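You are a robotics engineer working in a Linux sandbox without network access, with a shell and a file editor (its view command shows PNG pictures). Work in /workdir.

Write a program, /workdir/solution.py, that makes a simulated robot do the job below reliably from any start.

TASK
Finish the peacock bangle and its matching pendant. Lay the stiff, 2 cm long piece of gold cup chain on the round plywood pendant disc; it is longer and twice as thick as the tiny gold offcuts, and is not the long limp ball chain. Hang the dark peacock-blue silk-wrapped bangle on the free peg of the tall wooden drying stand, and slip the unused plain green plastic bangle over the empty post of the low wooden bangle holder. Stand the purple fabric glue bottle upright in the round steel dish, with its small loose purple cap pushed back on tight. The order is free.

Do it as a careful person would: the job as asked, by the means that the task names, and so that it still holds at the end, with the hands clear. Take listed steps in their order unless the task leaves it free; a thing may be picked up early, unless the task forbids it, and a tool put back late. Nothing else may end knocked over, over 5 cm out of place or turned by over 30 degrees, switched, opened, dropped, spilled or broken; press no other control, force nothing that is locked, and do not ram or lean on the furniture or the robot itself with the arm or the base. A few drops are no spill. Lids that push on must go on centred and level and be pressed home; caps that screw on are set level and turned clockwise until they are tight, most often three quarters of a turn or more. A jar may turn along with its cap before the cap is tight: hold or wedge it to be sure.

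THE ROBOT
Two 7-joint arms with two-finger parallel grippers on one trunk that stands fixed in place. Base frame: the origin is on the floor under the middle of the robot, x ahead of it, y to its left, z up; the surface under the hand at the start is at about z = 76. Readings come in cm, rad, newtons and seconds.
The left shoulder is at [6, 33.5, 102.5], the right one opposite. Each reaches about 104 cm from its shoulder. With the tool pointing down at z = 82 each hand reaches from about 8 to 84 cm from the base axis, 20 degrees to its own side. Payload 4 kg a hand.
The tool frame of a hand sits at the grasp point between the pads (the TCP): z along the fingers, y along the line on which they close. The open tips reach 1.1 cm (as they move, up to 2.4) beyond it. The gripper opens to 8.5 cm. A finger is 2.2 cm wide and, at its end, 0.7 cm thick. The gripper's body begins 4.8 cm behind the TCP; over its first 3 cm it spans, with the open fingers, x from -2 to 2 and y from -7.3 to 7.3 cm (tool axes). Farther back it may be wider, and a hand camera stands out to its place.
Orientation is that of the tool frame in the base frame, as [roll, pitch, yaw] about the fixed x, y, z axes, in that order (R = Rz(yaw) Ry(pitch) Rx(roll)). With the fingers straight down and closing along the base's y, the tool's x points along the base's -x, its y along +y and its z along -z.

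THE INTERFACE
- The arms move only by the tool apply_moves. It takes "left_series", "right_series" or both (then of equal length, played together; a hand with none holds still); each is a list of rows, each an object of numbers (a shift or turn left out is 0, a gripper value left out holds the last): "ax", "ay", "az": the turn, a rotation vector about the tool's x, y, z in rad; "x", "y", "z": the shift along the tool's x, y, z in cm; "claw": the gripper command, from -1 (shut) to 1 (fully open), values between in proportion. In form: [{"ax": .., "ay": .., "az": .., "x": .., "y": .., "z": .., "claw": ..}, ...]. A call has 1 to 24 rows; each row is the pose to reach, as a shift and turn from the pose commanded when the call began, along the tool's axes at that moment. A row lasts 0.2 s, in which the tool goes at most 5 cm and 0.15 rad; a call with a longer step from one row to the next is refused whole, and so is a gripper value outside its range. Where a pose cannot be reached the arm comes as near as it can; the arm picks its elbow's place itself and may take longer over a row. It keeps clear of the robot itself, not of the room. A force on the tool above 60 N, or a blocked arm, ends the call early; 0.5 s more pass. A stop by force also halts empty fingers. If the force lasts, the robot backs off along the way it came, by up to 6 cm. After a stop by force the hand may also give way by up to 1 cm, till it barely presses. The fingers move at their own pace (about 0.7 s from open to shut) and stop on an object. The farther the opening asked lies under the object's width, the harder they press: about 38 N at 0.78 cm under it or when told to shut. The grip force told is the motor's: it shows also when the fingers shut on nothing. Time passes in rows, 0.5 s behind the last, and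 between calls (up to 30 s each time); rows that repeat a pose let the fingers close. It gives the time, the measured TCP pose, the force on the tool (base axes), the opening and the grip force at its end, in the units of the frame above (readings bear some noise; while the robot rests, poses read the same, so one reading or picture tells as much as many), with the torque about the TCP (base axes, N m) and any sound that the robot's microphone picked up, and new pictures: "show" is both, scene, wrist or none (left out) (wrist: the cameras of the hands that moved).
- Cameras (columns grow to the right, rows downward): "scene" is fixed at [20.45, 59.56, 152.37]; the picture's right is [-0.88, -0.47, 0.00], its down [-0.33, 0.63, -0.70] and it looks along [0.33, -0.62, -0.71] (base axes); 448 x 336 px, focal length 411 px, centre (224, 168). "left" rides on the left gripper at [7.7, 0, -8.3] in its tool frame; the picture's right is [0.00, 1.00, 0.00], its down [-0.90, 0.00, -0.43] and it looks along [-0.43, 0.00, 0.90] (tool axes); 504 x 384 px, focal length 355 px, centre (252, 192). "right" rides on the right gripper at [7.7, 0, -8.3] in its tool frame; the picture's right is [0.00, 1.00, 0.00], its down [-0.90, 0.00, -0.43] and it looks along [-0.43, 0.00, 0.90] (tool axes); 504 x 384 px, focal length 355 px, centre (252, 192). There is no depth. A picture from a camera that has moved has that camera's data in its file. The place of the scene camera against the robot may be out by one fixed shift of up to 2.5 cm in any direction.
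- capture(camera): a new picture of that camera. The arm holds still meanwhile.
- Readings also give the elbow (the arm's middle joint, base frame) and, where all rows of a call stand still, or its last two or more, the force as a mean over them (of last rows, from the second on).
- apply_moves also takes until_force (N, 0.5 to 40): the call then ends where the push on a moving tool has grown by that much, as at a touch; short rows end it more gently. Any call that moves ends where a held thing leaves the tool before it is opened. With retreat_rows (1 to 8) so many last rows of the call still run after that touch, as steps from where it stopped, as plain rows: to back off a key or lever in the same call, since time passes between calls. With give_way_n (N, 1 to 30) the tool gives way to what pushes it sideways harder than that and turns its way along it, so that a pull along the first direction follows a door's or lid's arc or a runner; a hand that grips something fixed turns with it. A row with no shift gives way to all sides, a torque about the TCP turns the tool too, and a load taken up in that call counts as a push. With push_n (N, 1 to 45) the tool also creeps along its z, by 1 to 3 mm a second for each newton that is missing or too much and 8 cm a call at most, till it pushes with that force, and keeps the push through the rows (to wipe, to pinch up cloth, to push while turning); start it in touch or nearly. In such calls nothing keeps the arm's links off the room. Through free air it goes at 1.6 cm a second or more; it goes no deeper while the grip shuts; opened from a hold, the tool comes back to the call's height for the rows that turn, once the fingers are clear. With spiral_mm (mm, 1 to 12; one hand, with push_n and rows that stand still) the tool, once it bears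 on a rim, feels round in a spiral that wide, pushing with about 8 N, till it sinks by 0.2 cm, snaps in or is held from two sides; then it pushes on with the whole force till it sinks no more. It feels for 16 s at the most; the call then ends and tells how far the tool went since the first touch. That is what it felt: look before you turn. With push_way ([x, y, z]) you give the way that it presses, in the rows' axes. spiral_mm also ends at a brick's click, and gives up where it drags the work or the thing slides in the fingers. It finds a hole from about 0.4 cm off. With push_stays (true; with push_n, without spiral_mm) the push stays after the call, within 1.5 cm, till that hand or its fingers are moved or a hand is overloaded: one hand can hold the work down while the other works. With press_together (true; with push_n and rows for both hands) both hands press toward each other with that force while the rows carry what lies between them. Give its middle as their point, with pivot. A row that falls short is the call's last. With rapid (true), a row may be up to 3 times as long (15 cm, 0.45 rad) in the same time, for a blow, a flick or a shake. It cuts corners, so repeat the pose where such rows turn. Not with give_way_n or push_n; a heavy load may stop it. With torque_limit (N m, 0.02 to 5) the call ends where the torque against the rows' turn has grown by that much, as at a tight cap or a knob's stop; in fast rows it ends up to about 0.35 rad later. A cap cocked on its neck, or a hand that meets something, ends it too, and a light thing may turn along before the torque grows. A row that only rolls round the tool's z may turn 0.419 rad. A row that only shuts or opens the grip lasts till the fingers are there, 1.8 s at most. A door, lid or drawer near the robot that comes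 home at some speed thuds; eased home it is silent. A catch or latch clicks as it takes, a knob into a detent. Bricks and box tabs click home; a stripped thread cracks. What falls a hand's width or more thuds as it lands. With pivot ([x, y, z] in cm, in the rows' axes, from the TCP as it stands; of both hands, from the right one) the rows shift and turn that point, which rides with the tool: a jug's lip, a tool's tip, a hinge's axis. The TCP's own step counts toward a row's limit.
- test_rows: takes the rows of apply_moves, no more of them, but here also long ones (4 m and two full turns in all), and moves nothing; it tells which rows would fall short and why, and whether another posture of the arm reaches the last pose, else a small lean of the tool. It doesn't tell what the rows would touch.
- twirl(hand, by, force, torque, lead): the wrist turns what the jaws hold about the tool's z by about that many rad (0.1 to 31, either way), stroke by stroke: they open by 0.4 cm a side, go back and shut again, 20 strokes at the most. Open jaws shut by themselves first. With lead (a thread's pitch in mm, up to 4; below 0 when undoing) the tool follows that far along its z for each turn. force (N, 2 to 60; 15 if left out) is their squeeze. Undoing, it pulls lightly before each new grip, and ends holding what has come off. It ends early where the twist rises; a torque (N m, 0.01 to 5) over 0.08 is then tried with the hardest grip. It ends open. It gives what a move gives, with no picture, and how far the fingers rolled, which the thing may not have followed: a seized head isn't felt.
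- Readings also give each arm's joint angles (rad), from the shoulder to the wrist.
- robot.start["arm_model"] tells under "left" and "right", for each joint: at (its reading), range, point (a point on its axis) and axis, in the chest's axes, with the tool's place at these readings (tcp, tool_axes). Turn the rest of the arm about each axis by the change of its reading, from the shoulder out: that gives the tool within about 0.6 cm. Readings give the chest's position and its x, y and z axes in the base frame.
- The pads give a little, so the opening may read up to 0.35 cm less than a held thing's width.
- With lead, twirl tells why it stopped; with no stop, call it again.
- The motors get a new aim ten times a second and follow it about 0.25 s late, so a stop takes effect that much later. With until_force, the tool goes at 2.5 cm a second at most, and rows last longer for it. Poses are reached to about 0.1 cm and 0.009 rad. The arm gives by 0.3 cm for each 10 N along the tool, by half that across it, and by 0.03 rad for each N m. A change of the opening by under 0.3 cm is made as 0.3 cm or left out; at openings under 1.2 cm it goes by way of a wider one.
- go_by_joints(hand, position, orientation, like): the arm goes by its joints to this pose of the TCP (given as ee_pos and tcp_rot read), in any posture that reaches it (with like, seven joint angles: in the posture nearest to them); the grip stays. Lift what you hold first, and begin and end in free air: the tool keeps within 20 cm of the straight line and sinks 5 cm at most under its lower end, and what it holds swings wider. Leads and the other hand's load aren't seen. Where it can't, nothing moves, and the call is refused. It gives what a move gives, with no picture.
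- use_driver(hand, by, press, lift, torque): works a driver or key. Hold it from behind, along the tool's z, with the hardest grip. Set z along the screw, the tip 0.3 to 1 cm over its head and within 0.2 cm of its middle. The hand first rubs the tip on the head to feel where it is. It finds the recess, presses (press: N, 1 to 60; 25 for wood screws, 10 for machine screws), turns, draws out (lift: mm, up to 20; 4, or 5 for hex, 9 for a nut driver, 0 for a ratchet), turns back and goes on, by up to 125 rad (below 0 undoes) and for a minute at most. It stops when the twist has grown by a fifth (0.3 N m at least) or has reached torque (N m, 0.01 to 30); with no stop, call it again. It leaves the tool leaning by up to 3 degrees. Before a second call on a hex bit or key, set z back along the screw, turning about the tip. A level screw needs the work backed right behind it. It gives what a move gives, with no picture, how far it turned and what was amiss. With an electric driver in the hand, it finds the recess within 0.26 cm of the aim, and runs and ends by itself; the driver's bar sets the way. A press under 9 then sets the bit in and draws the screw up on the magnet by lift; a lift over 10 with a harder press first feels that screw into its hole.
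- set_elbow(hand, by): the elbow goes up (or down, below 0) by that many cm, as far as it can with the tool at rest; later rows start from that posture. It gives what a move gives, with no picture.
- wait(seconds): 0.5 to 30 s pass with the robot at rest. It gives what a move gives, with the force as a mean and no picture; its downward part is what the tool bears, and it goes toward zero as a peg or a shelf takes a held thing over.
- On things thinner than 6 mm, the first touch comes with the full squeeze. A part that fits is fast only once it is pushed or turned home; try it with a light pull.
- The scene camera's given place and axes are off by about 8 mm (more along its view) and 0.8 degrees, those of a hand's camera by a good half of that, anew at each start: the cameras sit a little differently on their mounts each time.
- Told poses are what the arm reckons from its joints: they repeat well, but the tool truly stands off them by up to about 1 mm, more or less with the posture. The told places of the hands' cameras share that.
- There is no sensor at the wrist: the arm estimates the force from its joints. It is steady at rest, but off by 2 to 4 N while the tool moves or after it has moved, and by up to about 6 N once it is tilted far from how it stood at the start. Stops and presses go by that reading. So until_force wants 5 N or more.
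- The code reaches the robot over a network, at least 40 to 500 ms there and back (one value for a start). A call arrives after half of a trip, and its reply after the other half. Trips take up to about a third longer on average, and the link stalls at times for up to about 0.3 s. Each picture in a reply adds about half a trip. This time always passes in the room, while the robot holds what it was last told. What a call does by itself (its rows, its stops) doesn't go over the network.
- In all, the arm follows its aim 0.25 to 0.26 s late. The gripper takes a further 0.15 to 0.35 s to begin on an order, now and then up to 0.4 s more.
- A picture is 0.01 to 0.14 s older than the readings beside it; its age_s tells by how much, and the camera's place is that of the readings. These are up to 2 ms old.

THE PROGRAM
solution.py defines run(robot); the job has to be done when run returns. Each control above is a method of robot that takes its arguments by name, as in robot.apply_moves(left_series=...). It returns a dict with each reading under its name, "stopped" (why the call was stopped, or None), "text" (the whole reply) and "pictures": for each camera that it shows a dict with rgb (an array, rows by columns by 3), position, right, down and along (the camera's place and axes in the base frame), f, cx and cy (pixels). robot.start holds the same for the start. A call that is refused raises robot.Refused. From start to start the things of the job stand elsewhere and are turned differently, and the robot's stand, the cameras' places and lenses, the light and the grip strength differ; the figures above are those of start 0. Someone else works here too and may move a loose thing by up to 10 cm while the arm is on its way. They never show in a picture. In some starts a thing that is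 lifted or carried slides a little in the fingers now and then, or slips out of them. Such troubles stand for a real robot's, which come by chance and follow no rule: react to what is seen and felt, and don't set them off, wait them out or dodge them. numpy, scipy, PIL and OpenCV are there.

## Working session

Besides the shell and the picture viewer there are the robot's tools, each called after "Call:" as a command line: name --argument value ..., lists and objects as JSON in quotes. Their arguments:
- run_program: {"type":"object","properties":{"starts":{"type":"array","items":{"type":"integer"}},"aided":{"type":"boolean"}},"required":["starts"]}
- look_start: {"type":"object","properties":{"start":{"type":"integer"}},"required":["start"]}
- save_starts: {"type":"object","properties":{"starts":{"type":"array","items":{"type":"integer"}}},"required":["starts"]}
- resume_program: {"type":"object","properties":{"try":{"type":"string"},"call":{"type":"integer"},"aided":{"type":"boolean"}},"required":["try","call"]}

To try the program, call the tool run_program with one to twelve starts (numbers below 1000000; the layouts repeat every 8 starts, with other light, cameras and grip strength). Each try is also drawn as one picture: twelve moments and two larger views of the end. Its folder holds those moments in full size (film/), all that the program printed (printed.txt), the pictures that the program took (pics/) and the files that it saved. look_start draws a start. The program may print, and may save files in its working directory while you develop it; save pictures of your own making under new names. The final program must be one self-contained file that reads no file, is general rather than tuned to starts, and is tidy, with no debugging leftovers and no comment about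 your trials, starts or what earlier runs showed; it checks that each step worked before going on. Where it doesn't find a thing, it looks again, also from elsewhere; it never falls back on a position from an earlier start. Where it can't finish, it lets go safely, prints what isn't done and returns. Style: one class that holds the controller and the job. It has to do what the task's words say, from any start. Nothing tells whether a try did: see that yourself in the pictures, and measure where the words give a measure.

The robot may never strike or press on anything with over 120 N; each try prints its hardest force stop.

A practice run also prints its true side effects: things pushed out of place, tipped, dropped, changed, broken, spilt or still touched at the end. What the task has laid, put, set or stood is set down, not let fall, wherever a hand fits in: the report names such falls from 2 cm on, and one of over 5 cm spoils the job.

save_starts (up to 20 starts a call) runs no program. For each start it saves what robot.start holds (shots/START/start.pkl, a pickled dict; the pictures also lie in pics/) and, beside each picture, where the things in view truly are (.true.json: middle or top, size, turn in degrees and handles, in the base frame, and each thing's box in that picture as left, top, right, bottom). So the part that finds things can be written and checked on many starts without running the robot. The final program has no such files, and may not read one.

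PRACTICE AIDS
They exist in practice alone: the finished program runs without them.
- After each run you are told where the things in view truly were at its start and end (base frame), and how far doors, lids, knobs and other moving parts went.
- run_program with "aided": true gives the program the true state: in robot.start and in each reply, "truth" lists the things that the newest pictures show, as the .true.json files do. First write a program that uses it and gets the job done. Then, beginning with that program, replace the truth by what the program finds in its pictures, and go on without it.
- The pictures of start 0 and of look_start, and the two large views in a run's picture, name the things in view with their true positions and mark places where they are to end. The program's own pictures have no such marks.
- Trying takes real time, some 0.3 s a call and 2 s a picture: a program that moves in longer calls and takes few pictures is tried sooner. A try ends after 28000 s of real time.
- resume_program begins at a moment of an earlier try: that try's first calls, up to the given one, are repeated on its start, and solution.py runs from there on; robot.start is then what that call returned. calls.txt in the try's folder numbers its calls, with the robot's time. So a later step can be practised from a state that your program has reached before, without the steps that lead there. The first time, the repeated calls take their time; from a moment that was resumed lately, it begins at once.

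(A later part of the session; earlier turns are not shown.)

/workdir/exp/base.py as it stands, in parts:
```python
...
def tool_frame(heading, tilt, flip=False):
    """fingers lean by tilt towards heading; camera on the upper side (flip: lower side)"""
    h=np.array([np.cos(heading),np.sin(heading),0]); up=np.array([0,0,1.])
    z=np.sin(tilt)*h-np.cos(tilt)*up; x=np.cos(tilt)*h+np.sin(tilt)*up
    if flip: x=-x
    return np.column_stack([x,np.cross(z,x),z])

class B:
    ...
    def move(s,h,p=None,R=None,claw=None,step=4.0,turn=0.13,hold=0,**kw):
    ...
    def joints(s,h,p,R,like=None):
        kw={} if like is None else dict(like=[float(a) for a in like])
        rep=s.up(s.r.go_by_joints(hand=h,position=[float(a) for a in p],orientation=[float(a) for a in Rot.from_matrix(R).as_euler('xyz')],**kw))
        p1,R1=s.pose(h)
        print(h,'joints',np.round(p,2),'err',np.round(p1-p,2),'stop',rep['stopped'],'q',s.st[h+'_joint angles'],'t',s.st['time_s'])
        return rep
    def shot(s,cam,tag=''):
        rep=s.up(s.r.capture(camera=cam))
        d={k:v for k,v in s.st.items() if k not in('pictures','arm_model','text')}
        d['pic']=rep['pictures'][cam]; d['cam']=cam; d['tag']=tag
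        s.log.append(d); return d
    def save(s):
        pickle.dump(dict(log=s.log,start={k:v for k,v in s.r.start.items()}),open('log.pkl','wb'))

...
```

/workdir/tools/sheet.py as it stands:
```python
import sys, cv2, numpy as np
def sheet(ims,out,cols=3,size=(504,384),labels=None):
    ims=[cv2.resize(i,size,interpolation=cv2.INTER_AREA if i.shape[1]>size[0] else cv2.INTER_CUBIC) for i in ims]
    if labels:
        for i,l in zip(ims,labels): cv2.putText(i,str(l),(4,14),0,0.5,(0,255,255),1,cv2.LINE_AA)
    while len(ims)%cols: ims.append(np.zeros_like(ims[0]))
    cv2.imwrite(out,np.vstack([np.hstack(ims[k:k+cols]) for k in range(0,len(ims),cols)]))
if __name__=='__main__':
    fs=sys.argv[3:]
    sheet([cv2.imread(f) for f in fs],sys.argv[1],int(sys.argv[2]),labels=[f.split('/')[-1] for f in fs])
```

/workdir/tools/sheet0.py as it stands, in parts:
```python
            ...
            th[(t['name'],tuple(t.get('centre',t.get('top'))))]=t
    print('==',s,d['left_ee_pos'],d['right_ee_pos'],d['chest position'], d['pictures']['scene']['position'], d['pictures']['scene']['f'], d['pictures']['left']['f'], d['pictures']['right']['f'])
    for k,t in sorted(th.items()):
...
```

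View /workdir/view/a.png

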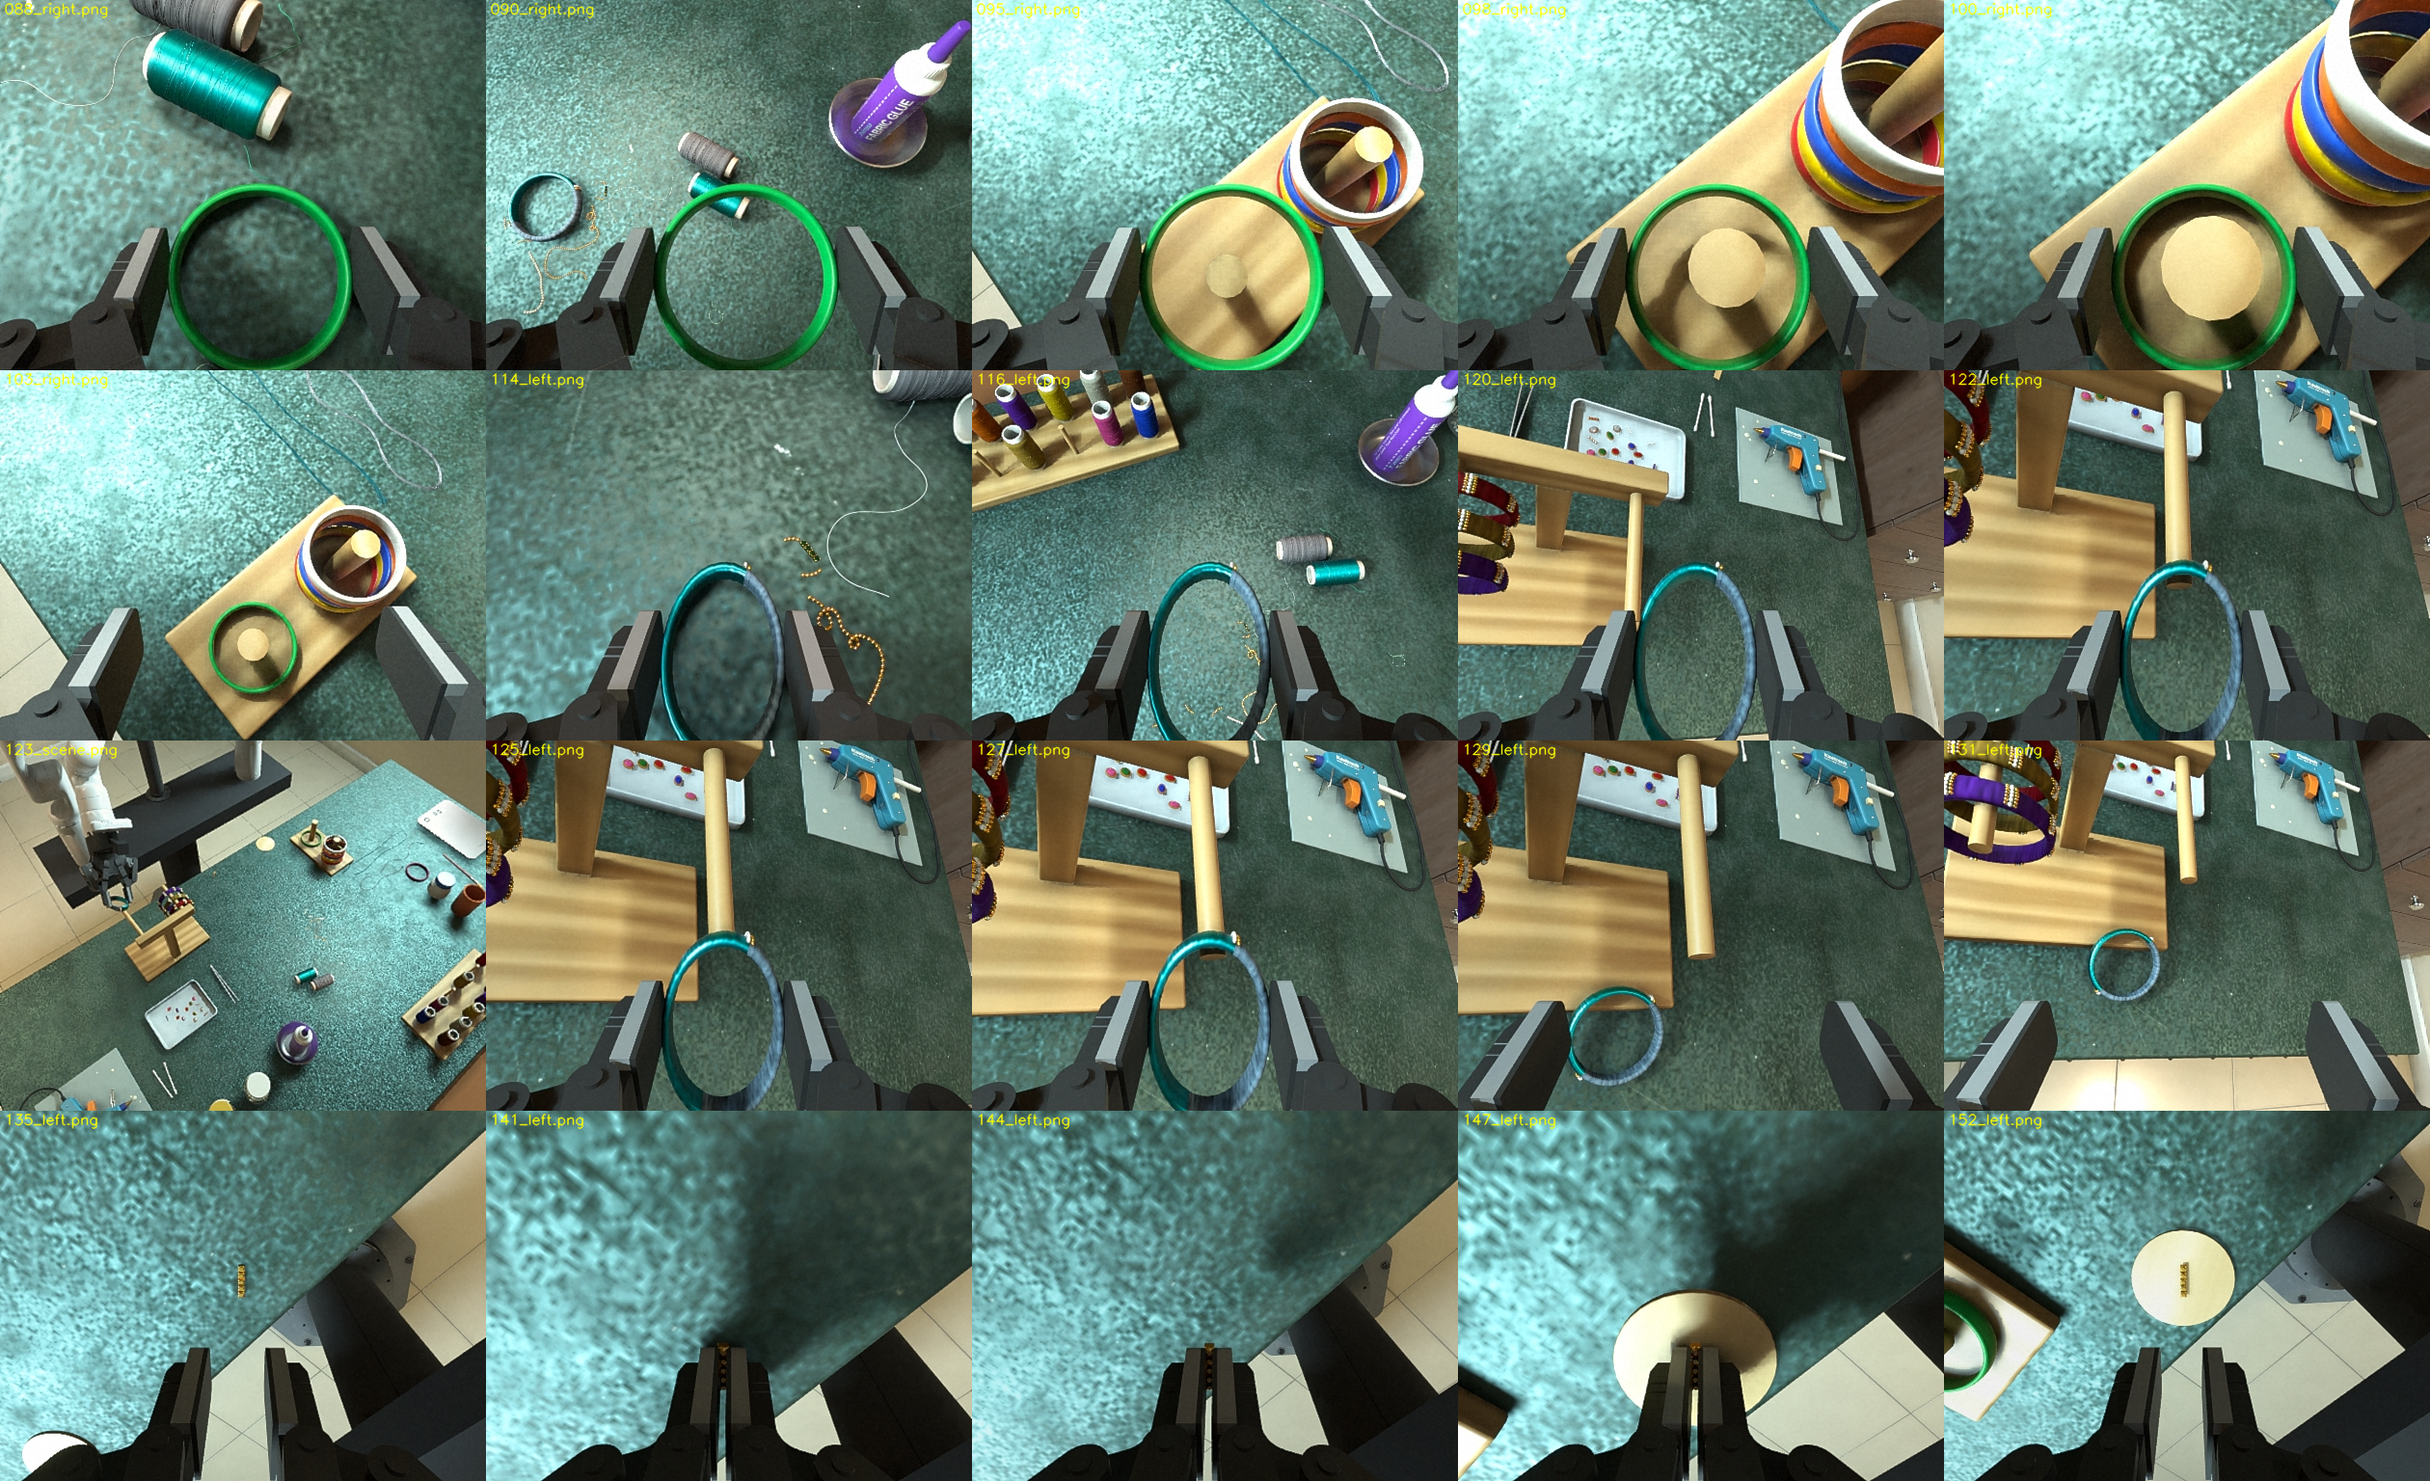

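```bash
cd /workdir
cat exp/base.py > solution.py; cat >> solution.py <<'E'

def run(robot):
    b=B(robot); D=np.radians; Z=np.array([0,0,1.])
    def view(h,x,y,z,hd,tl):
        R=tool_frame(D(hd),D(tl)); return np.array([x,y,z])-R@[7.7,0,-8.3],R
    try:
        for h,s in (('left',1),('right',-1)):
            b.joints(h,[42,s*56,112],tool_frame(D(s*30),D(20)),like=[-0.5,0.2,0,1.7,0,1.0,0])
        for h,s in (('left',1),('right',-1)):
            for x,y,z,hd,tl in ((54,38,120,20,10),(46,12,118,-60,20),(62,0,116,-50,35),(86,8,116,-20,45),(80,30,120,10,30),(70,18,112,50,25)):
                b.move(h,*view(h,x,s*y,z,s*hd,tl)); b.shot(h)
            b.move(h,[42,s*56,112],tool_frame(D(s*30),D(20)))
    finally:
        b.save()
E
```

```text
(no output)
```

Call:
run_program --starts '[1]'

```text
start 1: the program ran to its end; ended at 59 s after 28 calls; force stops 0; side effects: none; picture: runs/008_start1/film.png
truly, at the start (base frame, cm): gold cup chain middle [68.7, 22.1, 76.2], turned 163.0 degrees; plywood pendant disc middle [45.3, 21.4, 76.1], turned -78.0 degrees; peacock silk bangle middle [75.1, 19.2, 76.6], turned -90.0 degrees; drying peg top [50.0, -25.5, 92.7], turned -90.0 degrees; plastic bangle middle [73.5, -0.4, 76.6], turned -90.0 degrees; front bangle post top [47.4, 36.0, 77.4], turned -90.0 degrees; fabric glue bottle middle [68.2, 5.3, 77.9], turned 94.0 degrees; steel dish middle [87.7, -12.9, 77.6], turned 57.0 degrees; beaded silk bangle middle [50.6, -14.5, 89.7], turned -90.0 degrees; beaded silk bangle middle [48.2, -14.5, 89.7], turned -90.0 degrees; beaded silk bangle middle [53.0, -14.5, 89.7], turned -90.0 degrees; drying stand middle [51.0, -20.0, 84.7], turned -90.0 degrees; plastic bangle middle [56.5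, 36.1, 82.9], turned -18.0 degrees; plastic bangle middle [56.7, 35.8, 81.7], turned -36.0 degrees; plastic bangle middle [56.6, 36.0, 80.5], turned -54.0 degrees; plastic bangle middle [56.4, 35.8, 79.3], turned -72.0 degrees
truly, at the end (base frame, cm): gold cup chain middle [68.7, 22.1, 76.2], turned 163.0 degrees; plywood pendant disc middle [45.3, 21.4, 76.1], turned -78.0 degrees; peacock silk bangle middle [75.1, 19.2, 76.6], turned -90.0 degrees; drying peg top [50.0, -25.5, 92.7], turned -90.0 degrees; plastic bangle middle [73.5, -0.4, 76.6], turned -90.0 degrees; front bangle post top [47.4, 36.0, 77.4], turned -90.0 degrees; fabric glue bottle middle [68.2, 5.3, 77.9], turned 94.0 degrees; steel dish middle [87.7, -12.9, 77.6], turned 57.0 degrees; plastic bangle middle [56.5, 36.1, 82.9], turned -18.0 degrees; plastic bangle middle [56.7, 35.8, 81.7], turned -36.0 degrees; plastic bangle middle [56.6, 36.0, 80.5], turned -54.0 degrees; plastic bangle middle [56.4, 35.8, 79.3], turned -72.0 degrees; bangle holder middle [52.0, 36.0, 80.6], turned -90.0 degrees; plastic bangle middle [56.6, 36.0, 78.1], turned -90.0 degrees; silk strand middle [63.7, 50.1, 76.1]
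truly, parts that move: tweezer leg turns from 0 (shut) to 5 (open) degrees: -0 at the start, -0 to -0 on the way, -0 at the end
23, -0.026, 1.658, -0.024, 1.114, 0.072] t 8.2
right joints [ 42 -56 112] err [-0.03 -0.03  0.05] stop None q [-0.648, 0.024, -0.059, 1.656, -0.023, 1.115, 0.072] t 16.3
left move [ 48.23  35.9  110.49] err [-0.01 -0.09  0.01] 0.0064 stop None F [-0.2, 0.1, -0.4] open 8.52 0.1 q [-0.251, 0.154, -0.271, 1.524, 0.112, 1.309, -0.384] t 18.3
left move [ 43.8   15.81 107.57] err [-0.19  0.07  0.07] 0.0083 stop None F [-1.4, 1.0, 0.8] open 8.52 0.1 q [-0.202, 0.087, -0.475, 1.745, -0.237, 1.075, 0.876] t 21.8
left move [ 61.01   1.18 104.78] err [ 0.19  0.02 -0.02] 0.0059 stop None F [-1.4, 2.1, 0.1] open 8.52 0.0 q [0.12, 0.476, -0.421, 1.459, -0.089, 0.684, 0.483] t 24.3
left move [ 86.4    7.85 104.69] err [-0.08  0.07  0.13] 0.0034 stop None F [-2.9, 0.7, 2.4] open 8.52 0.1 q [0.262, 0.836, -0.059, 0.862, -0.005, 0.661, 0.068] t 27.0
left move [ 77.52  29.56 108.96] err [-0.03 -0.   -0.09] 0.0057 stop None F [-0.1, 0.1, 1.6] open 8.52 0.0 q [0.187, 0.637, 0.175, 0.96, 0.024, 1.038, -0.255] t 30.2
left move [ 67.77  15.34 101.22] err [ 0.02  0.15 -0.03] 0.004 stop None F [0.7, -0.6, 2.8] open 8.52 0.1 q [0.66, 0.771, 0.447, 0.951, 0.105, 1.318, -1.248] t 33.5
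left move [ 42.  56. 112.] err [-0.01 -0.05  0.15] 0.0034 stop None F [1.1, -0.1, 2.1] open 8.52 0.0 q [0.084, 0.002, 0.679, 1.677, -0.03, 1.114, 0.084] t 37.4
right move [ 48.23 -35.9  110.49] err [ 0.07 -0.1   0.05] 0.007 stop None F [2.1, 0.6, -0.2] open 8.52 0.0 q [-0.215, 0.154, -0.216, 1.518, 0.096, 1.311, -0.37] t 40.1
right move [ 43.8  -15.81 107.57] err [-0.18 -0.01 -0.2 ] 0.0081 stop None F [1.7, 0.9, 2.5] open 8.52 0.0 q [-0.154, 0.091, -0.429, 1.744, -0.232, 1.077, 0.869] t 43.7
right move [ 61.01  -1.18 104.78] err [ 0.08 -0.01  0.19] 0.0059 stop None F [2.4, 2.3, 0.6] open 8.52 0.0 q [0.147, 0.464, -0.384, 1.463, -0.106, 0.682, 0.494] t 46.3
right move [ 86.4   -7.85 104.69] err [-0.02 -0.07  0.06] 0.0088 stop None F [2.2, 3.1, 1.0] open 8.52 0.0 q [0.269, 0.836, -0.035, 0.864, -0.038, 0.66, 0.08] t 48.9
right move [ 77.52 -29.56 108.96] err [ 0.05  0.01 -0.17] 0.0089 stop None F [0.9, 1.4, 0.4] open 8.52 0.1 q [0.201, 0.637, 0.201, 0.965, 0.005, 1.031, -0.243] t 52.2
right move [ 67.77 -15.34 101.22] err [-0.06 -0.02  0.16] 0.0043 stop None F [1.2, 0.5, 1.8] open 8.52 0.2 q [0.674, 0.778, 0.475, 0.939, 0.087, 1.33, -1.237] t 54.6
right move [ 42. -56. 112.] err [ 0.06 -0.03 -0.15] 0.004 stop None F [0.6, 0.5, -0.2] open 8.52 0.0 q [0.075, 0.007, 0.679, 1.682, -0.038, 1.105, 0.091] t 58.4
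```

```bash
cd /workdir; d=$(ls -d runs/*/ | tail -1); python3 tools/sheet.py view/a.png 4 $(ls $d/pics/*.png | grep -v 000_); python3 exp/calib1.py $d/log.pkl | grep rms
```

```text
left [-0.1144, 0.4171, 0.2048, 0.0049, -0.0018, -0.0036, 0.1564] rms 0.22188183521620475 0.02246598522126675
left [-0.1136, 0.4102, 0.1966, 0.0047, -0.0018, -0.0036, 0.1563, 0.0004, 0.0008] rms 0.2217517665799904 0.022776787521625153
right [0.0089, 0.0407, 0.0959, -0.0067, -0.0077, -0.0071, -0.0635] rms 0.04303825620750406 0.02316526283391518
right [0.0051, 0.0541, 0.1543, -0.0064, -0.0077, -0.0072, -0.0638, -0.0017, -0.0012] rms 0.04262778797050142 0.023206522825404363
```

View /workdir/view/a.png

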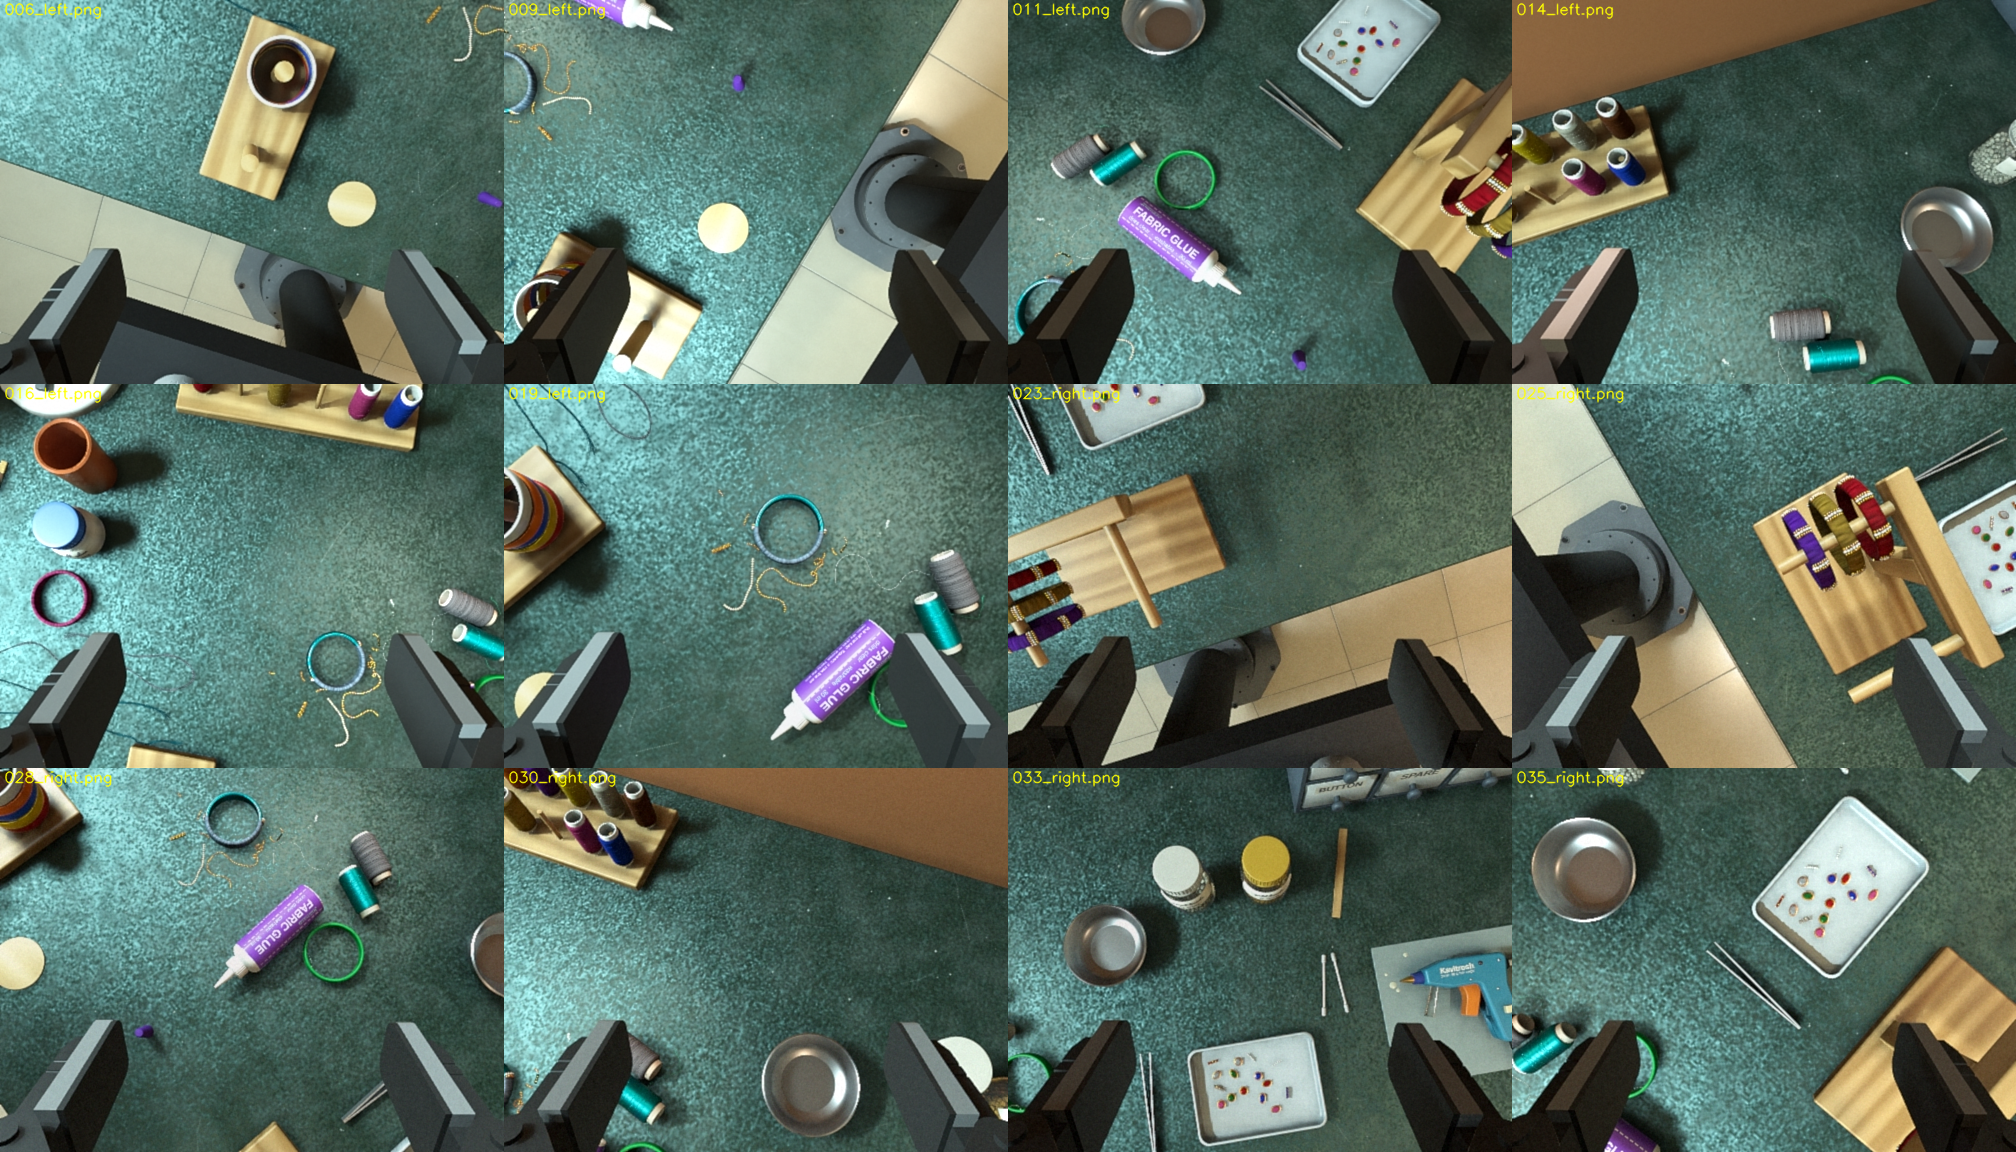

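```bash
cd /workdir; cat exp/base.py > solution.py; cat >> solution.py <<'E'

def run(robot):
    import sys; sys.stdout=open('out.txt','w')
    b=B(robot); D=np.radians; Z=np.array([0,0,1.])
    def view(h,x,y,z,hd,tl):
        R=tool_frame(D(hd),D(tl)); return np.array([x,y,z])-R@[7.7,0,-8.3],R
    try:
        for h,s in (('left',1),('right',-1)):
            b.joints(h,[42,s*56,112],tool_frame(D(s*30),D(20)),like=[-0.5,0.2,0,1.7,0,1.0,0])
        for h,s in (('left',1),('right',-1)):
            for x,y,z,hd,tl in ((52,32,124,15,20),(50,10,122,-55,20),(66,2,120,-35,30),(84,6,118,-15,40),(78,28,122,10,28),(66,20,114,55,30),(48,30,116,-5,45)):
                b.move(h,*view(h,x,s*y,z,s*hd,tl)); b.shot(h)
            b.move(h,[42,s*56,112],tool_frame(D(s*30),D(20)))
        if abs(robot.start['left_ee_pos'][0]-45.2)<0.05:
            b.move('right',[58,-14,98],tool_frame(0,0))
            b.move('left',*view('left',58,32,113,-90,115)); b.shot('left','grip')
            b.move('right',[58,-14,98],tool_frame(D(90),0)); b.shot('left','grip')
            b.move('right',claw=-0.9); b.shot('left','grip')
            b.move('right',[58,-14,98],tool_frame(D(-90),0),claw=0); b.shot('left','grip')
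    finally:
        b.save(); sys.stdout.flush()
E
```

```text
(no output)
```

Call:
run_program --starts '[8,3,5,4,14,15]'

```text
start 8: the program ran to its end; ended at 78 s after 42 calls; force stops 0; side effects: none; picture: runs/009_start8/film.png
truly, at the start (base frame, cm): gold cup chain middle [38.6, -6.3, 76.2], turned -48.0 degrees; plywood pendant disc middle [38.7, 14.1, 76.1], turned 116.0 degrees; peacock silk bangle middle [75.1, 9.2, 76.6], turned -90.0 degrees; drying peg top [50.0, -35.5, 92.7], turned -90.0 degrees; plastic bangle middle [73.6, -10.4, 76.6], turned -90.0 degrees; front bangle post top [47.4, 26.0, 77.4], turned -90.0 degrees; fabric glue bottle middle [68.2, -4.7, 77.9], turned 94.0 degrees; steel dish middle [91.0, -20.3, 77.6], turned 58.0 degrees; beaded silk bangle middle [48.2, -24.5, 89.7], turned -90.0 degrees; beaded silk bangle middle [50.6, -24.5, 89.7], turned -90.0 degrees; beaded silk bangle middle [53.0, -24.5, 89.7], turned -90.0 degrees; plastic bangle middle [56.5, 26.1, 82.9], turned -18.0 degrees; glue cap middle [52.0, -4.0, 77.5], turned -90.0 degrees; plastic bangle middle [56.7, 25.9, 81.7], turned -36.0 degrees; plastic bangle middle [56.6, 26.1, 80.5], turned -54.0 degrees; plastic bangle middle [56.4, 25.8, 79.3], turned -72.0 degrees
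truly, at the end (base frame, cm): gold cup chain middle [38.6, -6.3, 76.2], turned -48.0 degrees; plywood pendant disc middle [38.7, 14.1, 76.1], turned 116.0 degrees; peacock silk bangle middle [75.1, 9.2, 76.6], turned -90.0 degrees; drying peg top [50.0, -35.5, 92.7], turned -90.0 degrees; plastic bangle middle [73.6, -10.4, 76.6], turned -90.0 degrees; front bangle post top [47.4, 26.0, 77.4], turned -90.0 degrees; fabric glue bottle middle [68.2, -4.7, 77.9], turned 94.0 degrees; steel dish middle [91.0, -20.3, 77.6], turned 58.0 degrees; beaded silk bangle middle [53.0, -24.5, 89.7], turned -90.0 degrees; beaded silk bangle middle [50.6, -24.5, 89.7], turned -90.0 degrees; beaded silk bangle middle [48.2, -24.5, 89.7], turned -90.0 degrees; glue cap middle [52.0, -4.0, 77.5], turned -90.0 degrees; drying stand middle [51.0, -30.0, 84.7], turned -90.0 degrees; tweezers middle [68.5, -24.4, 76.4], turned -2.0 degrees; tweezer leg middle [67.3, -24.9, 76.4], turned to -0.0 degrees (shut 0.0, open 5.0); plastic bangle middle [56.5, 26.1, 82.9], turned -18.0 degrees
truly, parts that move: tweezer leg turns from 0 (shut) to 5 (open) degrees: -0 at the start, -0 to -0 on the way, -0 at the end

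start 3: the program ran to its end; ended at 60 s after 32 calls; force stops 0; side effects: none; picture: runs/009_start3/film.png
truly, at the start (base frame, cm): plywood pendant disc middle [47.7, 13.9, 76.1], turned 153.0 degrees; peacock silk bangle middle [75.1, 14.2, 76.6], turned -90.0 degrees; drying peg top [50.0, -30.5, 92.7], turned -90.0 degrees; plastic bangle middle [73.6, -5.4, 76.6], turned -90.0 degrees; front bangle post top [47.4, 31.0, 77.4], turned -90.0 degrees; fabric glue bottle middle [68.2, 0.3, 77.9], turned 94.0 degrees; steel dish middle [91.4, -18.2, 77.6], turned 161.0 degrees; beaded silk bangle middle [48.2, -19.5, 89.7], turned -90.0 degrees; plastic bangle middle [56.5, 31.1, 82.9], turned -18.0 degrees; beaded silk bangle middle [50.6, -19.5, 89.7], turned -90.0 degrees; plastic bangle middle [56.7, 30.9, 81.7], turned -36.0 degrees; beaded silk bangle middle [53.0, -19.5, 89.7], turned -90.0 degrees; plastic bangle middle [56.6, 31.1, 80.5], turned -54.0 degrees; plastic bangle middle [56.4, 30.8, 79.3], turned -72.0 degrees; bangle holder middle [52.0, 31.0, 80.6], turned -90.0 degrees; plastic bangle middle [56.6, 31.0, 78.1], turned -90.0 degrees
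truly, at the end (base frame, cm): plywood pendant disc middle [47.7, 13.9, 76.1], turned 153.0 degrees; peacock silk bangle middle [75.1, 14.2, 76.6], turned -90.0 degrees; drying peg top [50.0, -30.5, 92.7], turned -90.0 degrees; plastic bangle middle [73.6, -5.4, 76.6], turned -90.0 degrees; front bangle post top [47.4, 31.0, 77.4], turned -90.0 degrees; fabric glue bottle middle [68.2, 0.3, 77.9], turned 94.0 degrees; steel dish middle [91.4, -18.2, 77.6], turned 161.0 degrees; plastic bangle middle [56.5, 31.1, 82.9], turned -18.0 degrees; plastic bangle middle [56.7, 30.9, 81.7], turned -36.0 degrees; plastic bangle middle [56.6, 31.1, 80.5], turned -54.0 degrees; beaded silk bangle middle [48.2, -19.5, 89.7], turned -90.0 degrees; silk strand middle [63.6, 45.1, 76.1]; beaded silk bangle middle [50.6, -19.5, 89.7], turned -90.0 degrees; plastic bangle middle [56.4, 30.8, 79.3], turned -72.0 degrees; bangle holder middle [52.0, 31.0, 80.6], turned -90.0 degrees; beaded silk bangle middle [53.0, -19.5, 89.7], turned -90.0 degrees
truly, parts that move: tweezer leg turns from 0 (shut) to 5 (open) degrees: -0 at the start, -0 to -0 on the way, -0 at the end

start 5: the program ran to its end; ended at 58 s after 32 calls; force stops 0; side effects: none; picture: runs/009_start5/film.png
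truly, at the start (base frame, cm): plywood pendant disc middle [50.1, 22.2, 76.1], turned -3.0 degrees; peacock silk bangle middle [80.1, 19.2, 76.6], turned -90.0 degrees; drying peg top [55.0, -25.5, 92.7], turned -90.0 degrees; plastic bangle middle [78.5, -0.4, 76.6], turned -90.0 degrees; front bangle post top [52.4, 36.0, 77.4], turned -90.0 degrees; fabric glue bottle middle [73.2, 5.3, 77.9], turned 94.0 degrees; steel dish middle [93.2, -8.5, 77.6], turned -83.0 degrees; beaded silk bangle middle [53.2, -14.5, 89.7], turned -90.0 degrees; beaded silk bangle middle [55.6, -14.5, 89.7], turned -90.0 degrees; beaded silk bangle middle [58.0, -14.5, 89.7], turned -90.0 degrees; drying stand middle [56.0, -20.0, 84.7], turned -90.0 degrees; tweezer leg middle [72.3, -15.0, 76.4], turned to -0.0 degrees (shut 0.0, open 5.0); tweezers middle [73.5, -14.4, 76.4], turned -2.0 degrees; glue cap middle [57.0, 6.0, 77.5], turned -90.0 degrees; stone tray middle [73.5, -27.5, 76.7], turned -90.0 degrees; plastic bangle middle [61.5, 36.1, 82.9], turned -18.0 degrees
truly, at the end (base frame, cm): gold cup chain middle [76.3, 29.7, 76.2], turned 6.0 degrees; plywood pendant disc middle [50.1, 22.2, 76.1], turned -3.0 degrees; peacock silk bangle middle [80.1, 19.2, 76.6], turned -90.0 degrees; drying peg top [55.0, -25.5, 92.7], turned -90.0 degrees; plastic bangle middle [78.5, -0.4, 76.6], turned -90.0 degrees; front bangle post top [52.4, 36.0, 77.4], turned -90.0 degrees; fabric glue bottle middle [73.2, 5.3, 77.9], turned 94.0 degrees; steel dish middle [93.2, -8.5, 77.6], turned -83.0 degrees; plastic bangle middle [61.5, 36.1, 82.9], turned -18.0 degrees; plastic bangle middle [61.7, 35.8, 81.7], turned -36.0 degrees; plastic bangle middle [61.6, 36.0, 80.5], turned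 -54.0 degrees; bangle holder middle [57.0, 36.0, 80.6], turned -90.0 degrees; plastic bangle middle [61.4, 35.8, 79.3], turned -72.0 degrees; plastic bangle middle [61.6, 36.0, 78.1], turned -90.0 degrees
truly, parts that move: tweezer leg turns from 0 (shut) to 5 (open) degrees: -0 at the start, -0 to -0 on the way, -0 at the end; lamp shade turns from -35 (shut) to 35 (open) degrees: -0.3 at the start, -0.3 to -0.3 on the way, -0.3 at the end

start 4: the program ran to its end; ended at 56 s after 32 calls; force stops 0; side effects: none; picture: runs/009_start4/film.png
truly, at the start (base frame, cm): gold cup chain middle [66.4, 5.7, 76.2], turned 51.0 degrees; plywood pendant disc middle [42.3, 8.9, 76.1], turned -38.0 degrees; peacock silk bangle middle [70.1, 14.2, 76.6], turned -90.0 degrees; drying peg top [45.0, -30.5, 92.7], turned -90.0 degrees; plastic bangle middle [68.5, -5.4, 76.6], turned -90.0 degrees; front bangle post top [42.4, 31.0, 77.4], turned -90.0 degrees; fabric glue bottle middle [63.2, 0.3, 77.9], turned 94.0 degrees; steel dish middle [81.4, -12.5, 77.6], turned -84.0 degrees; beaded silk bangle middle [43.2, -19.5, 89.7], turned -90.0 degrees; beaded silk bangle middle [45.6, -19.5, 89.7], turned -90.0 degrees; beaded silk bangle middle [48.0, -19.5, 89.7], turned -90.0 degrees; plastic bangle middle [51.5, 31.1, 82.9], turned -18.0 degrees; plastic bangle middle [51.7, 30.8, 81.7], turned -36.0 degrees; plastic bangle middle [51.6, 31.0, 80.5], turned -54.0 degrees; plastic bangle middle [51.4, 30.8, 79.3], turned -72.0 degrees; plastic bangle middle [51.6, 31.0, 78.1], turned -90.0 degrees
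truly, at the end (base frame, cm): gold cup chain middle [66.4, 5.7, 76.2], turned 51.0 degrees; plywood pendant disc middle [42.3, 8.9, 76.1], turned -38.0 degrees; peacock silk bangle middle [70.1, 14.2, 76.6], turned -90.0 degrees; drying peg top [45.0, -30.5, 92.7], turned -90.0 degrees; plastic bangle middle [68.5, -5.4, 76.6], turned -90.0 degrees; front bangle post top [42.4, 31.0, 77.4], turned -90.0 degrees; fabric glue bottle middle [63.2, 0.3, 77.9], turned 94.0 degrees; steel dish middle [81.4, -12.5, 77.6], turned -84.0 degrees; plastic bangle middle [51.5, 31.1, 82.9], turned -18.0 degrees; plastic bangle middle [51.7, 30.8, 81.7], turned -36.0 degrees; silk strand middle [58.7, 45.1, 76.1]; plastic bangle middle [51.6, 31.0, 80.5], turned -54.0 degrees; plastic bangle middle [51.4, 30.8, 79.3], turned -72.0 degrees; beaded silk bangle middle [43.2, -19.5, 89.7], turned -90.0 degrees; beaded silk bangle middle [45.6, -19.5, 89.7], turned -90.0 degrees; bangle holder middle [47.0, 31.0, 80.6], turned -90.0 degrees
truly, parts that move: tweezer leg turns from 0 (shut) to 5 (open) degrees: -0 at the start, -0 to -0 on the way, -0 at the end

start 14: the program ran to its end; ended at 63 s after 32 calls; force stops 0; side effects: none; picture: runs/009_start14/film.png
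truly, at the start (base frame, cm): gold cup chain middle [48.1, -6.2, 76.2], turned -139.0 degrees; plywood pendant disc middle [53.5, 7.3, 76.1], turned -8.0 degrees; peacock silk bangle middle [80.1, 9.2, 76.6], turned -90.0 degrees; drying peg top [55.0, -35.5, 92.7], turned -90.0 degrees; plastic bangle middle [78.5, -10.4, 76.6], turned -90.0 degrees; front bangle post top [52.4, 26.0, 77.4], turned -90.0 degrees; fabric glue bottle middle [73.2, -4.7, 77.9], turned 94.0 degrees; steel dish middle [92.3, -22.5, 77.6], turned -47.0 degrees; beaded silk bangle middle [53.2, -24.5, 89.7], turned -90.0 degrees; beaded silk bangle middle [55.6, -24.5, 89.7], turned -90.0 degrees; beaded silk bangle middle [58.0, -24.5, 89.7], turned -90.0 degrees; drying stand middle [56.0, -30.0, 84.7], turned -90.0 degrees; plastic bangle middle [61.5, 26.1, 82.9], turned -18.0 degrees; plastic bangle middle [61.7, 25.8, 81.7], turned -36.0 degrees; plastic bangle middle [61.6, 26.0, 80.5], turned -54.0 degrees; glue cap middle [57.0, -4.0, 77.5], turned -90.0 degrees
truly, at the end (base frame, cm): plywood pendant disc middle [53.5, 7.3, 76.1], turned -8.0 degrees; peacock silk bangle middle [80.1, 9.2, 76.6], turned -90.0 degrees; drying peg top [55.0, -35.5, 92.7], turned -90.0 degrees; plastic bangle middle [78.5, -10.4, 76.6], turned -90.0 degrees; front bangle post top [52.4, 26.0, 77.4], turned -90.0 degrees; fabric glue bottle middle [73.2, -4.7, 77.9], turned 94.0 degrees; steel dish middle [92.3, -22.5, 77.6], turned -47.0 degrees; beaded silk bangle middle [53.2, -24.5, 89.7], turned -90.0 degrees; beaded silk bangle middle [55.6, -24.5, 89.7], turned -90.0 degrees; beaded silk bangle middle [58.0, -24.5, 89.7], turned -90.0 degrees; drying stand middle [56.0, -30.0,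 84.7], turned -90.0 degrees
truly, parts that move: tweezer leg turns from 0 (shut) to 5 (open) degrees: -0 at the start, -0 to -0 on the way, -0 at the end

start 15: the program ran to its end; ended at 62 s after 32 calls; force stops 0; side effects: none; picture: runs/009_start15/film.png
truly, at the start (base frame, cm): gold cup chain middle [40.8, 18.7, 76.2], turned -19.0 degrees; plywood pendant disc middle [32.8, 7.4, 76.1], turned 166.0 degrees; peacock silk bangle middle [70.1, 14.2, 76.6], turned -90.0 degrees; drying peg top [45.0, -30.5, 92.7], turned -90.0 degrees; plastic bangle middle [68.6, -5.4, 76.6], turned -90.0 degrees; front bangle post top [42.4, 31.0, 77.4], turned -90.0 degrees; fabric glue bottle middle [63.2, 0.3, 77.9], turned 94.0 degrees; steel dish middle [85.5, -13.6, 77.6], turned -102.0 degrees; beaded silk bangle middle [43.2, -19.5, 89.7], turned -90.0 degrees; beaded silk bangle middle [45.6, -19.5, 89.7], turned -90.0 degrees; beaded silk bangle middle [48.0, -19.5, 89.7], turned -90.0 degrees; drying stand middle [46.0, -25.0, 84.7], turned -90.0 degrees; plastic bangle middle [51.5, 31.1, 82.9], turned -18.0 degrees; glue cap middle [47.0, 1.0, 77.5], turned -90.0 degrees; plastic bangle middle [51.7, 30.9, 81.7], turned -36.0 degrees; plastic bangle middle [51.6, 31.1, 80.5], turned -54.0 degrees
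truly, at the end (base frame, cm): gold cup chain middle [40.8, 18.7, 76.2], turned -19.0 degrees; peacock silk bangle middle [70.1, 14.2, 76.6], turned -90.0 degrees; drying peg top [45.0, -30.5, 92.7], turned -90.0 degrees; plastic bangle middle [68.6, -5.4, 76.6], turned -90.0 degrees; fabric glue bottle middle [63.2, 0.3, 77.9], turned 94.0 degrees; steel dish middle [85.5, -13.6, 77.6], turned -102.0 degrees; plastic bangle middle [51.5, 31.1, 82.9], turned -18.0 degrees; plastic bangle middle [51.7, 30.9, 81.7], turned -36.0 degrees; silk strand middle [58.6, 45.1, 76.1]; plastic bangle middle [51.6, 31.1, 80.5], turned -54.0 degrees; plastic bangle middle [51.4, 30.8, 79.3], turned -72.0 degrees; beaded silk bangle middle [43.2, -19.5, 89.7], turned -90.0 degrees; beaded silk bangle middle [45.6, -19.5, 89.7], turned -90.0 degrees; bangle holder middle [47.0, 31.0, 80.6], turned -90.0 degrees; plastic bangle middle [51.6, 31.0, 78.1], turned -90.0 degrees; beaded silk bangle middle [48.0, -19.5, 89.7], turned -90.0 degrees
truly, parts that move: tweezer leg turns from 0 (shut) to 5 (open) degrees: -0 at the start, -0 to -0 on the way, -0 at the end
```

```bash
cd /workdir
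python3 - <<'E'
import pickle,cv2,numpy as np
from scipy.spatial.transform import Rotation as Rot
L=pickle.load(open('/workdir/runs/009_start8/log.pkl','rb'))
out=[]
for d in L['log']:
    if d['tag']!='grip': continue
    p=d['pic']; Rc=np.column_stack([p['right'],p['down'],p['along']])@Rot.from_rotvec([-0.005,-0.0087,0.006]).as_matrix(); c=np.array(p['position'])+Rc@[0.35,0.1,0]
    Rt=Rot.from_euler('xyz',d['right_tcp_rot']).as_matrix(); pt=np.array(d['right_ee_pos'])
    ax=0 if abs(Rt[0,0])>0.7 else 1
    S=24; us=np.arange(-13*S,13*S)/S; zs=np.arange(-36*S,4*S)/S
    U,Zz=np.meshgrid(us,zs); P=pt+U[...,None]*Rt[:,ax]+Zz[...,None]*Rt[:,2]
    q=(P-c)@Rc; m=(q[...,:2]/q[...,2:]*p['f']+[251.5,191.5]).astype(np.float32)
    im=cv2.remap(p['rgb'][:,:,::-1],m[...,0],m[...,1],cv2.INTER_CUBIC); im=(255*(im/255.)**0.6).astype(np.uint8)
    for u in range(-12,13,2):
        cv2.putText(im,str(u),((u+13)*S-8,im.shape[0]-6),0,0.4,(0,255,255),1)
        for z in range(-34,4,2): cv2.circle(im,((u+13)*S,(z+36)*S),1,(0,0,255),-1)
    for z in range(-34,4,2): cv2.putText(im,str(z),(0,(z+36)*S+4),0,0.4,(0,255,255),1)
    out.append(im); print(d['right_opening'],ax)
cv2.imwrite('/workdir/view/a.png',np.hstack(out[:3]))
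E
```

```text
8.53 0
8.53 1
0.44 1
4.25 1
```

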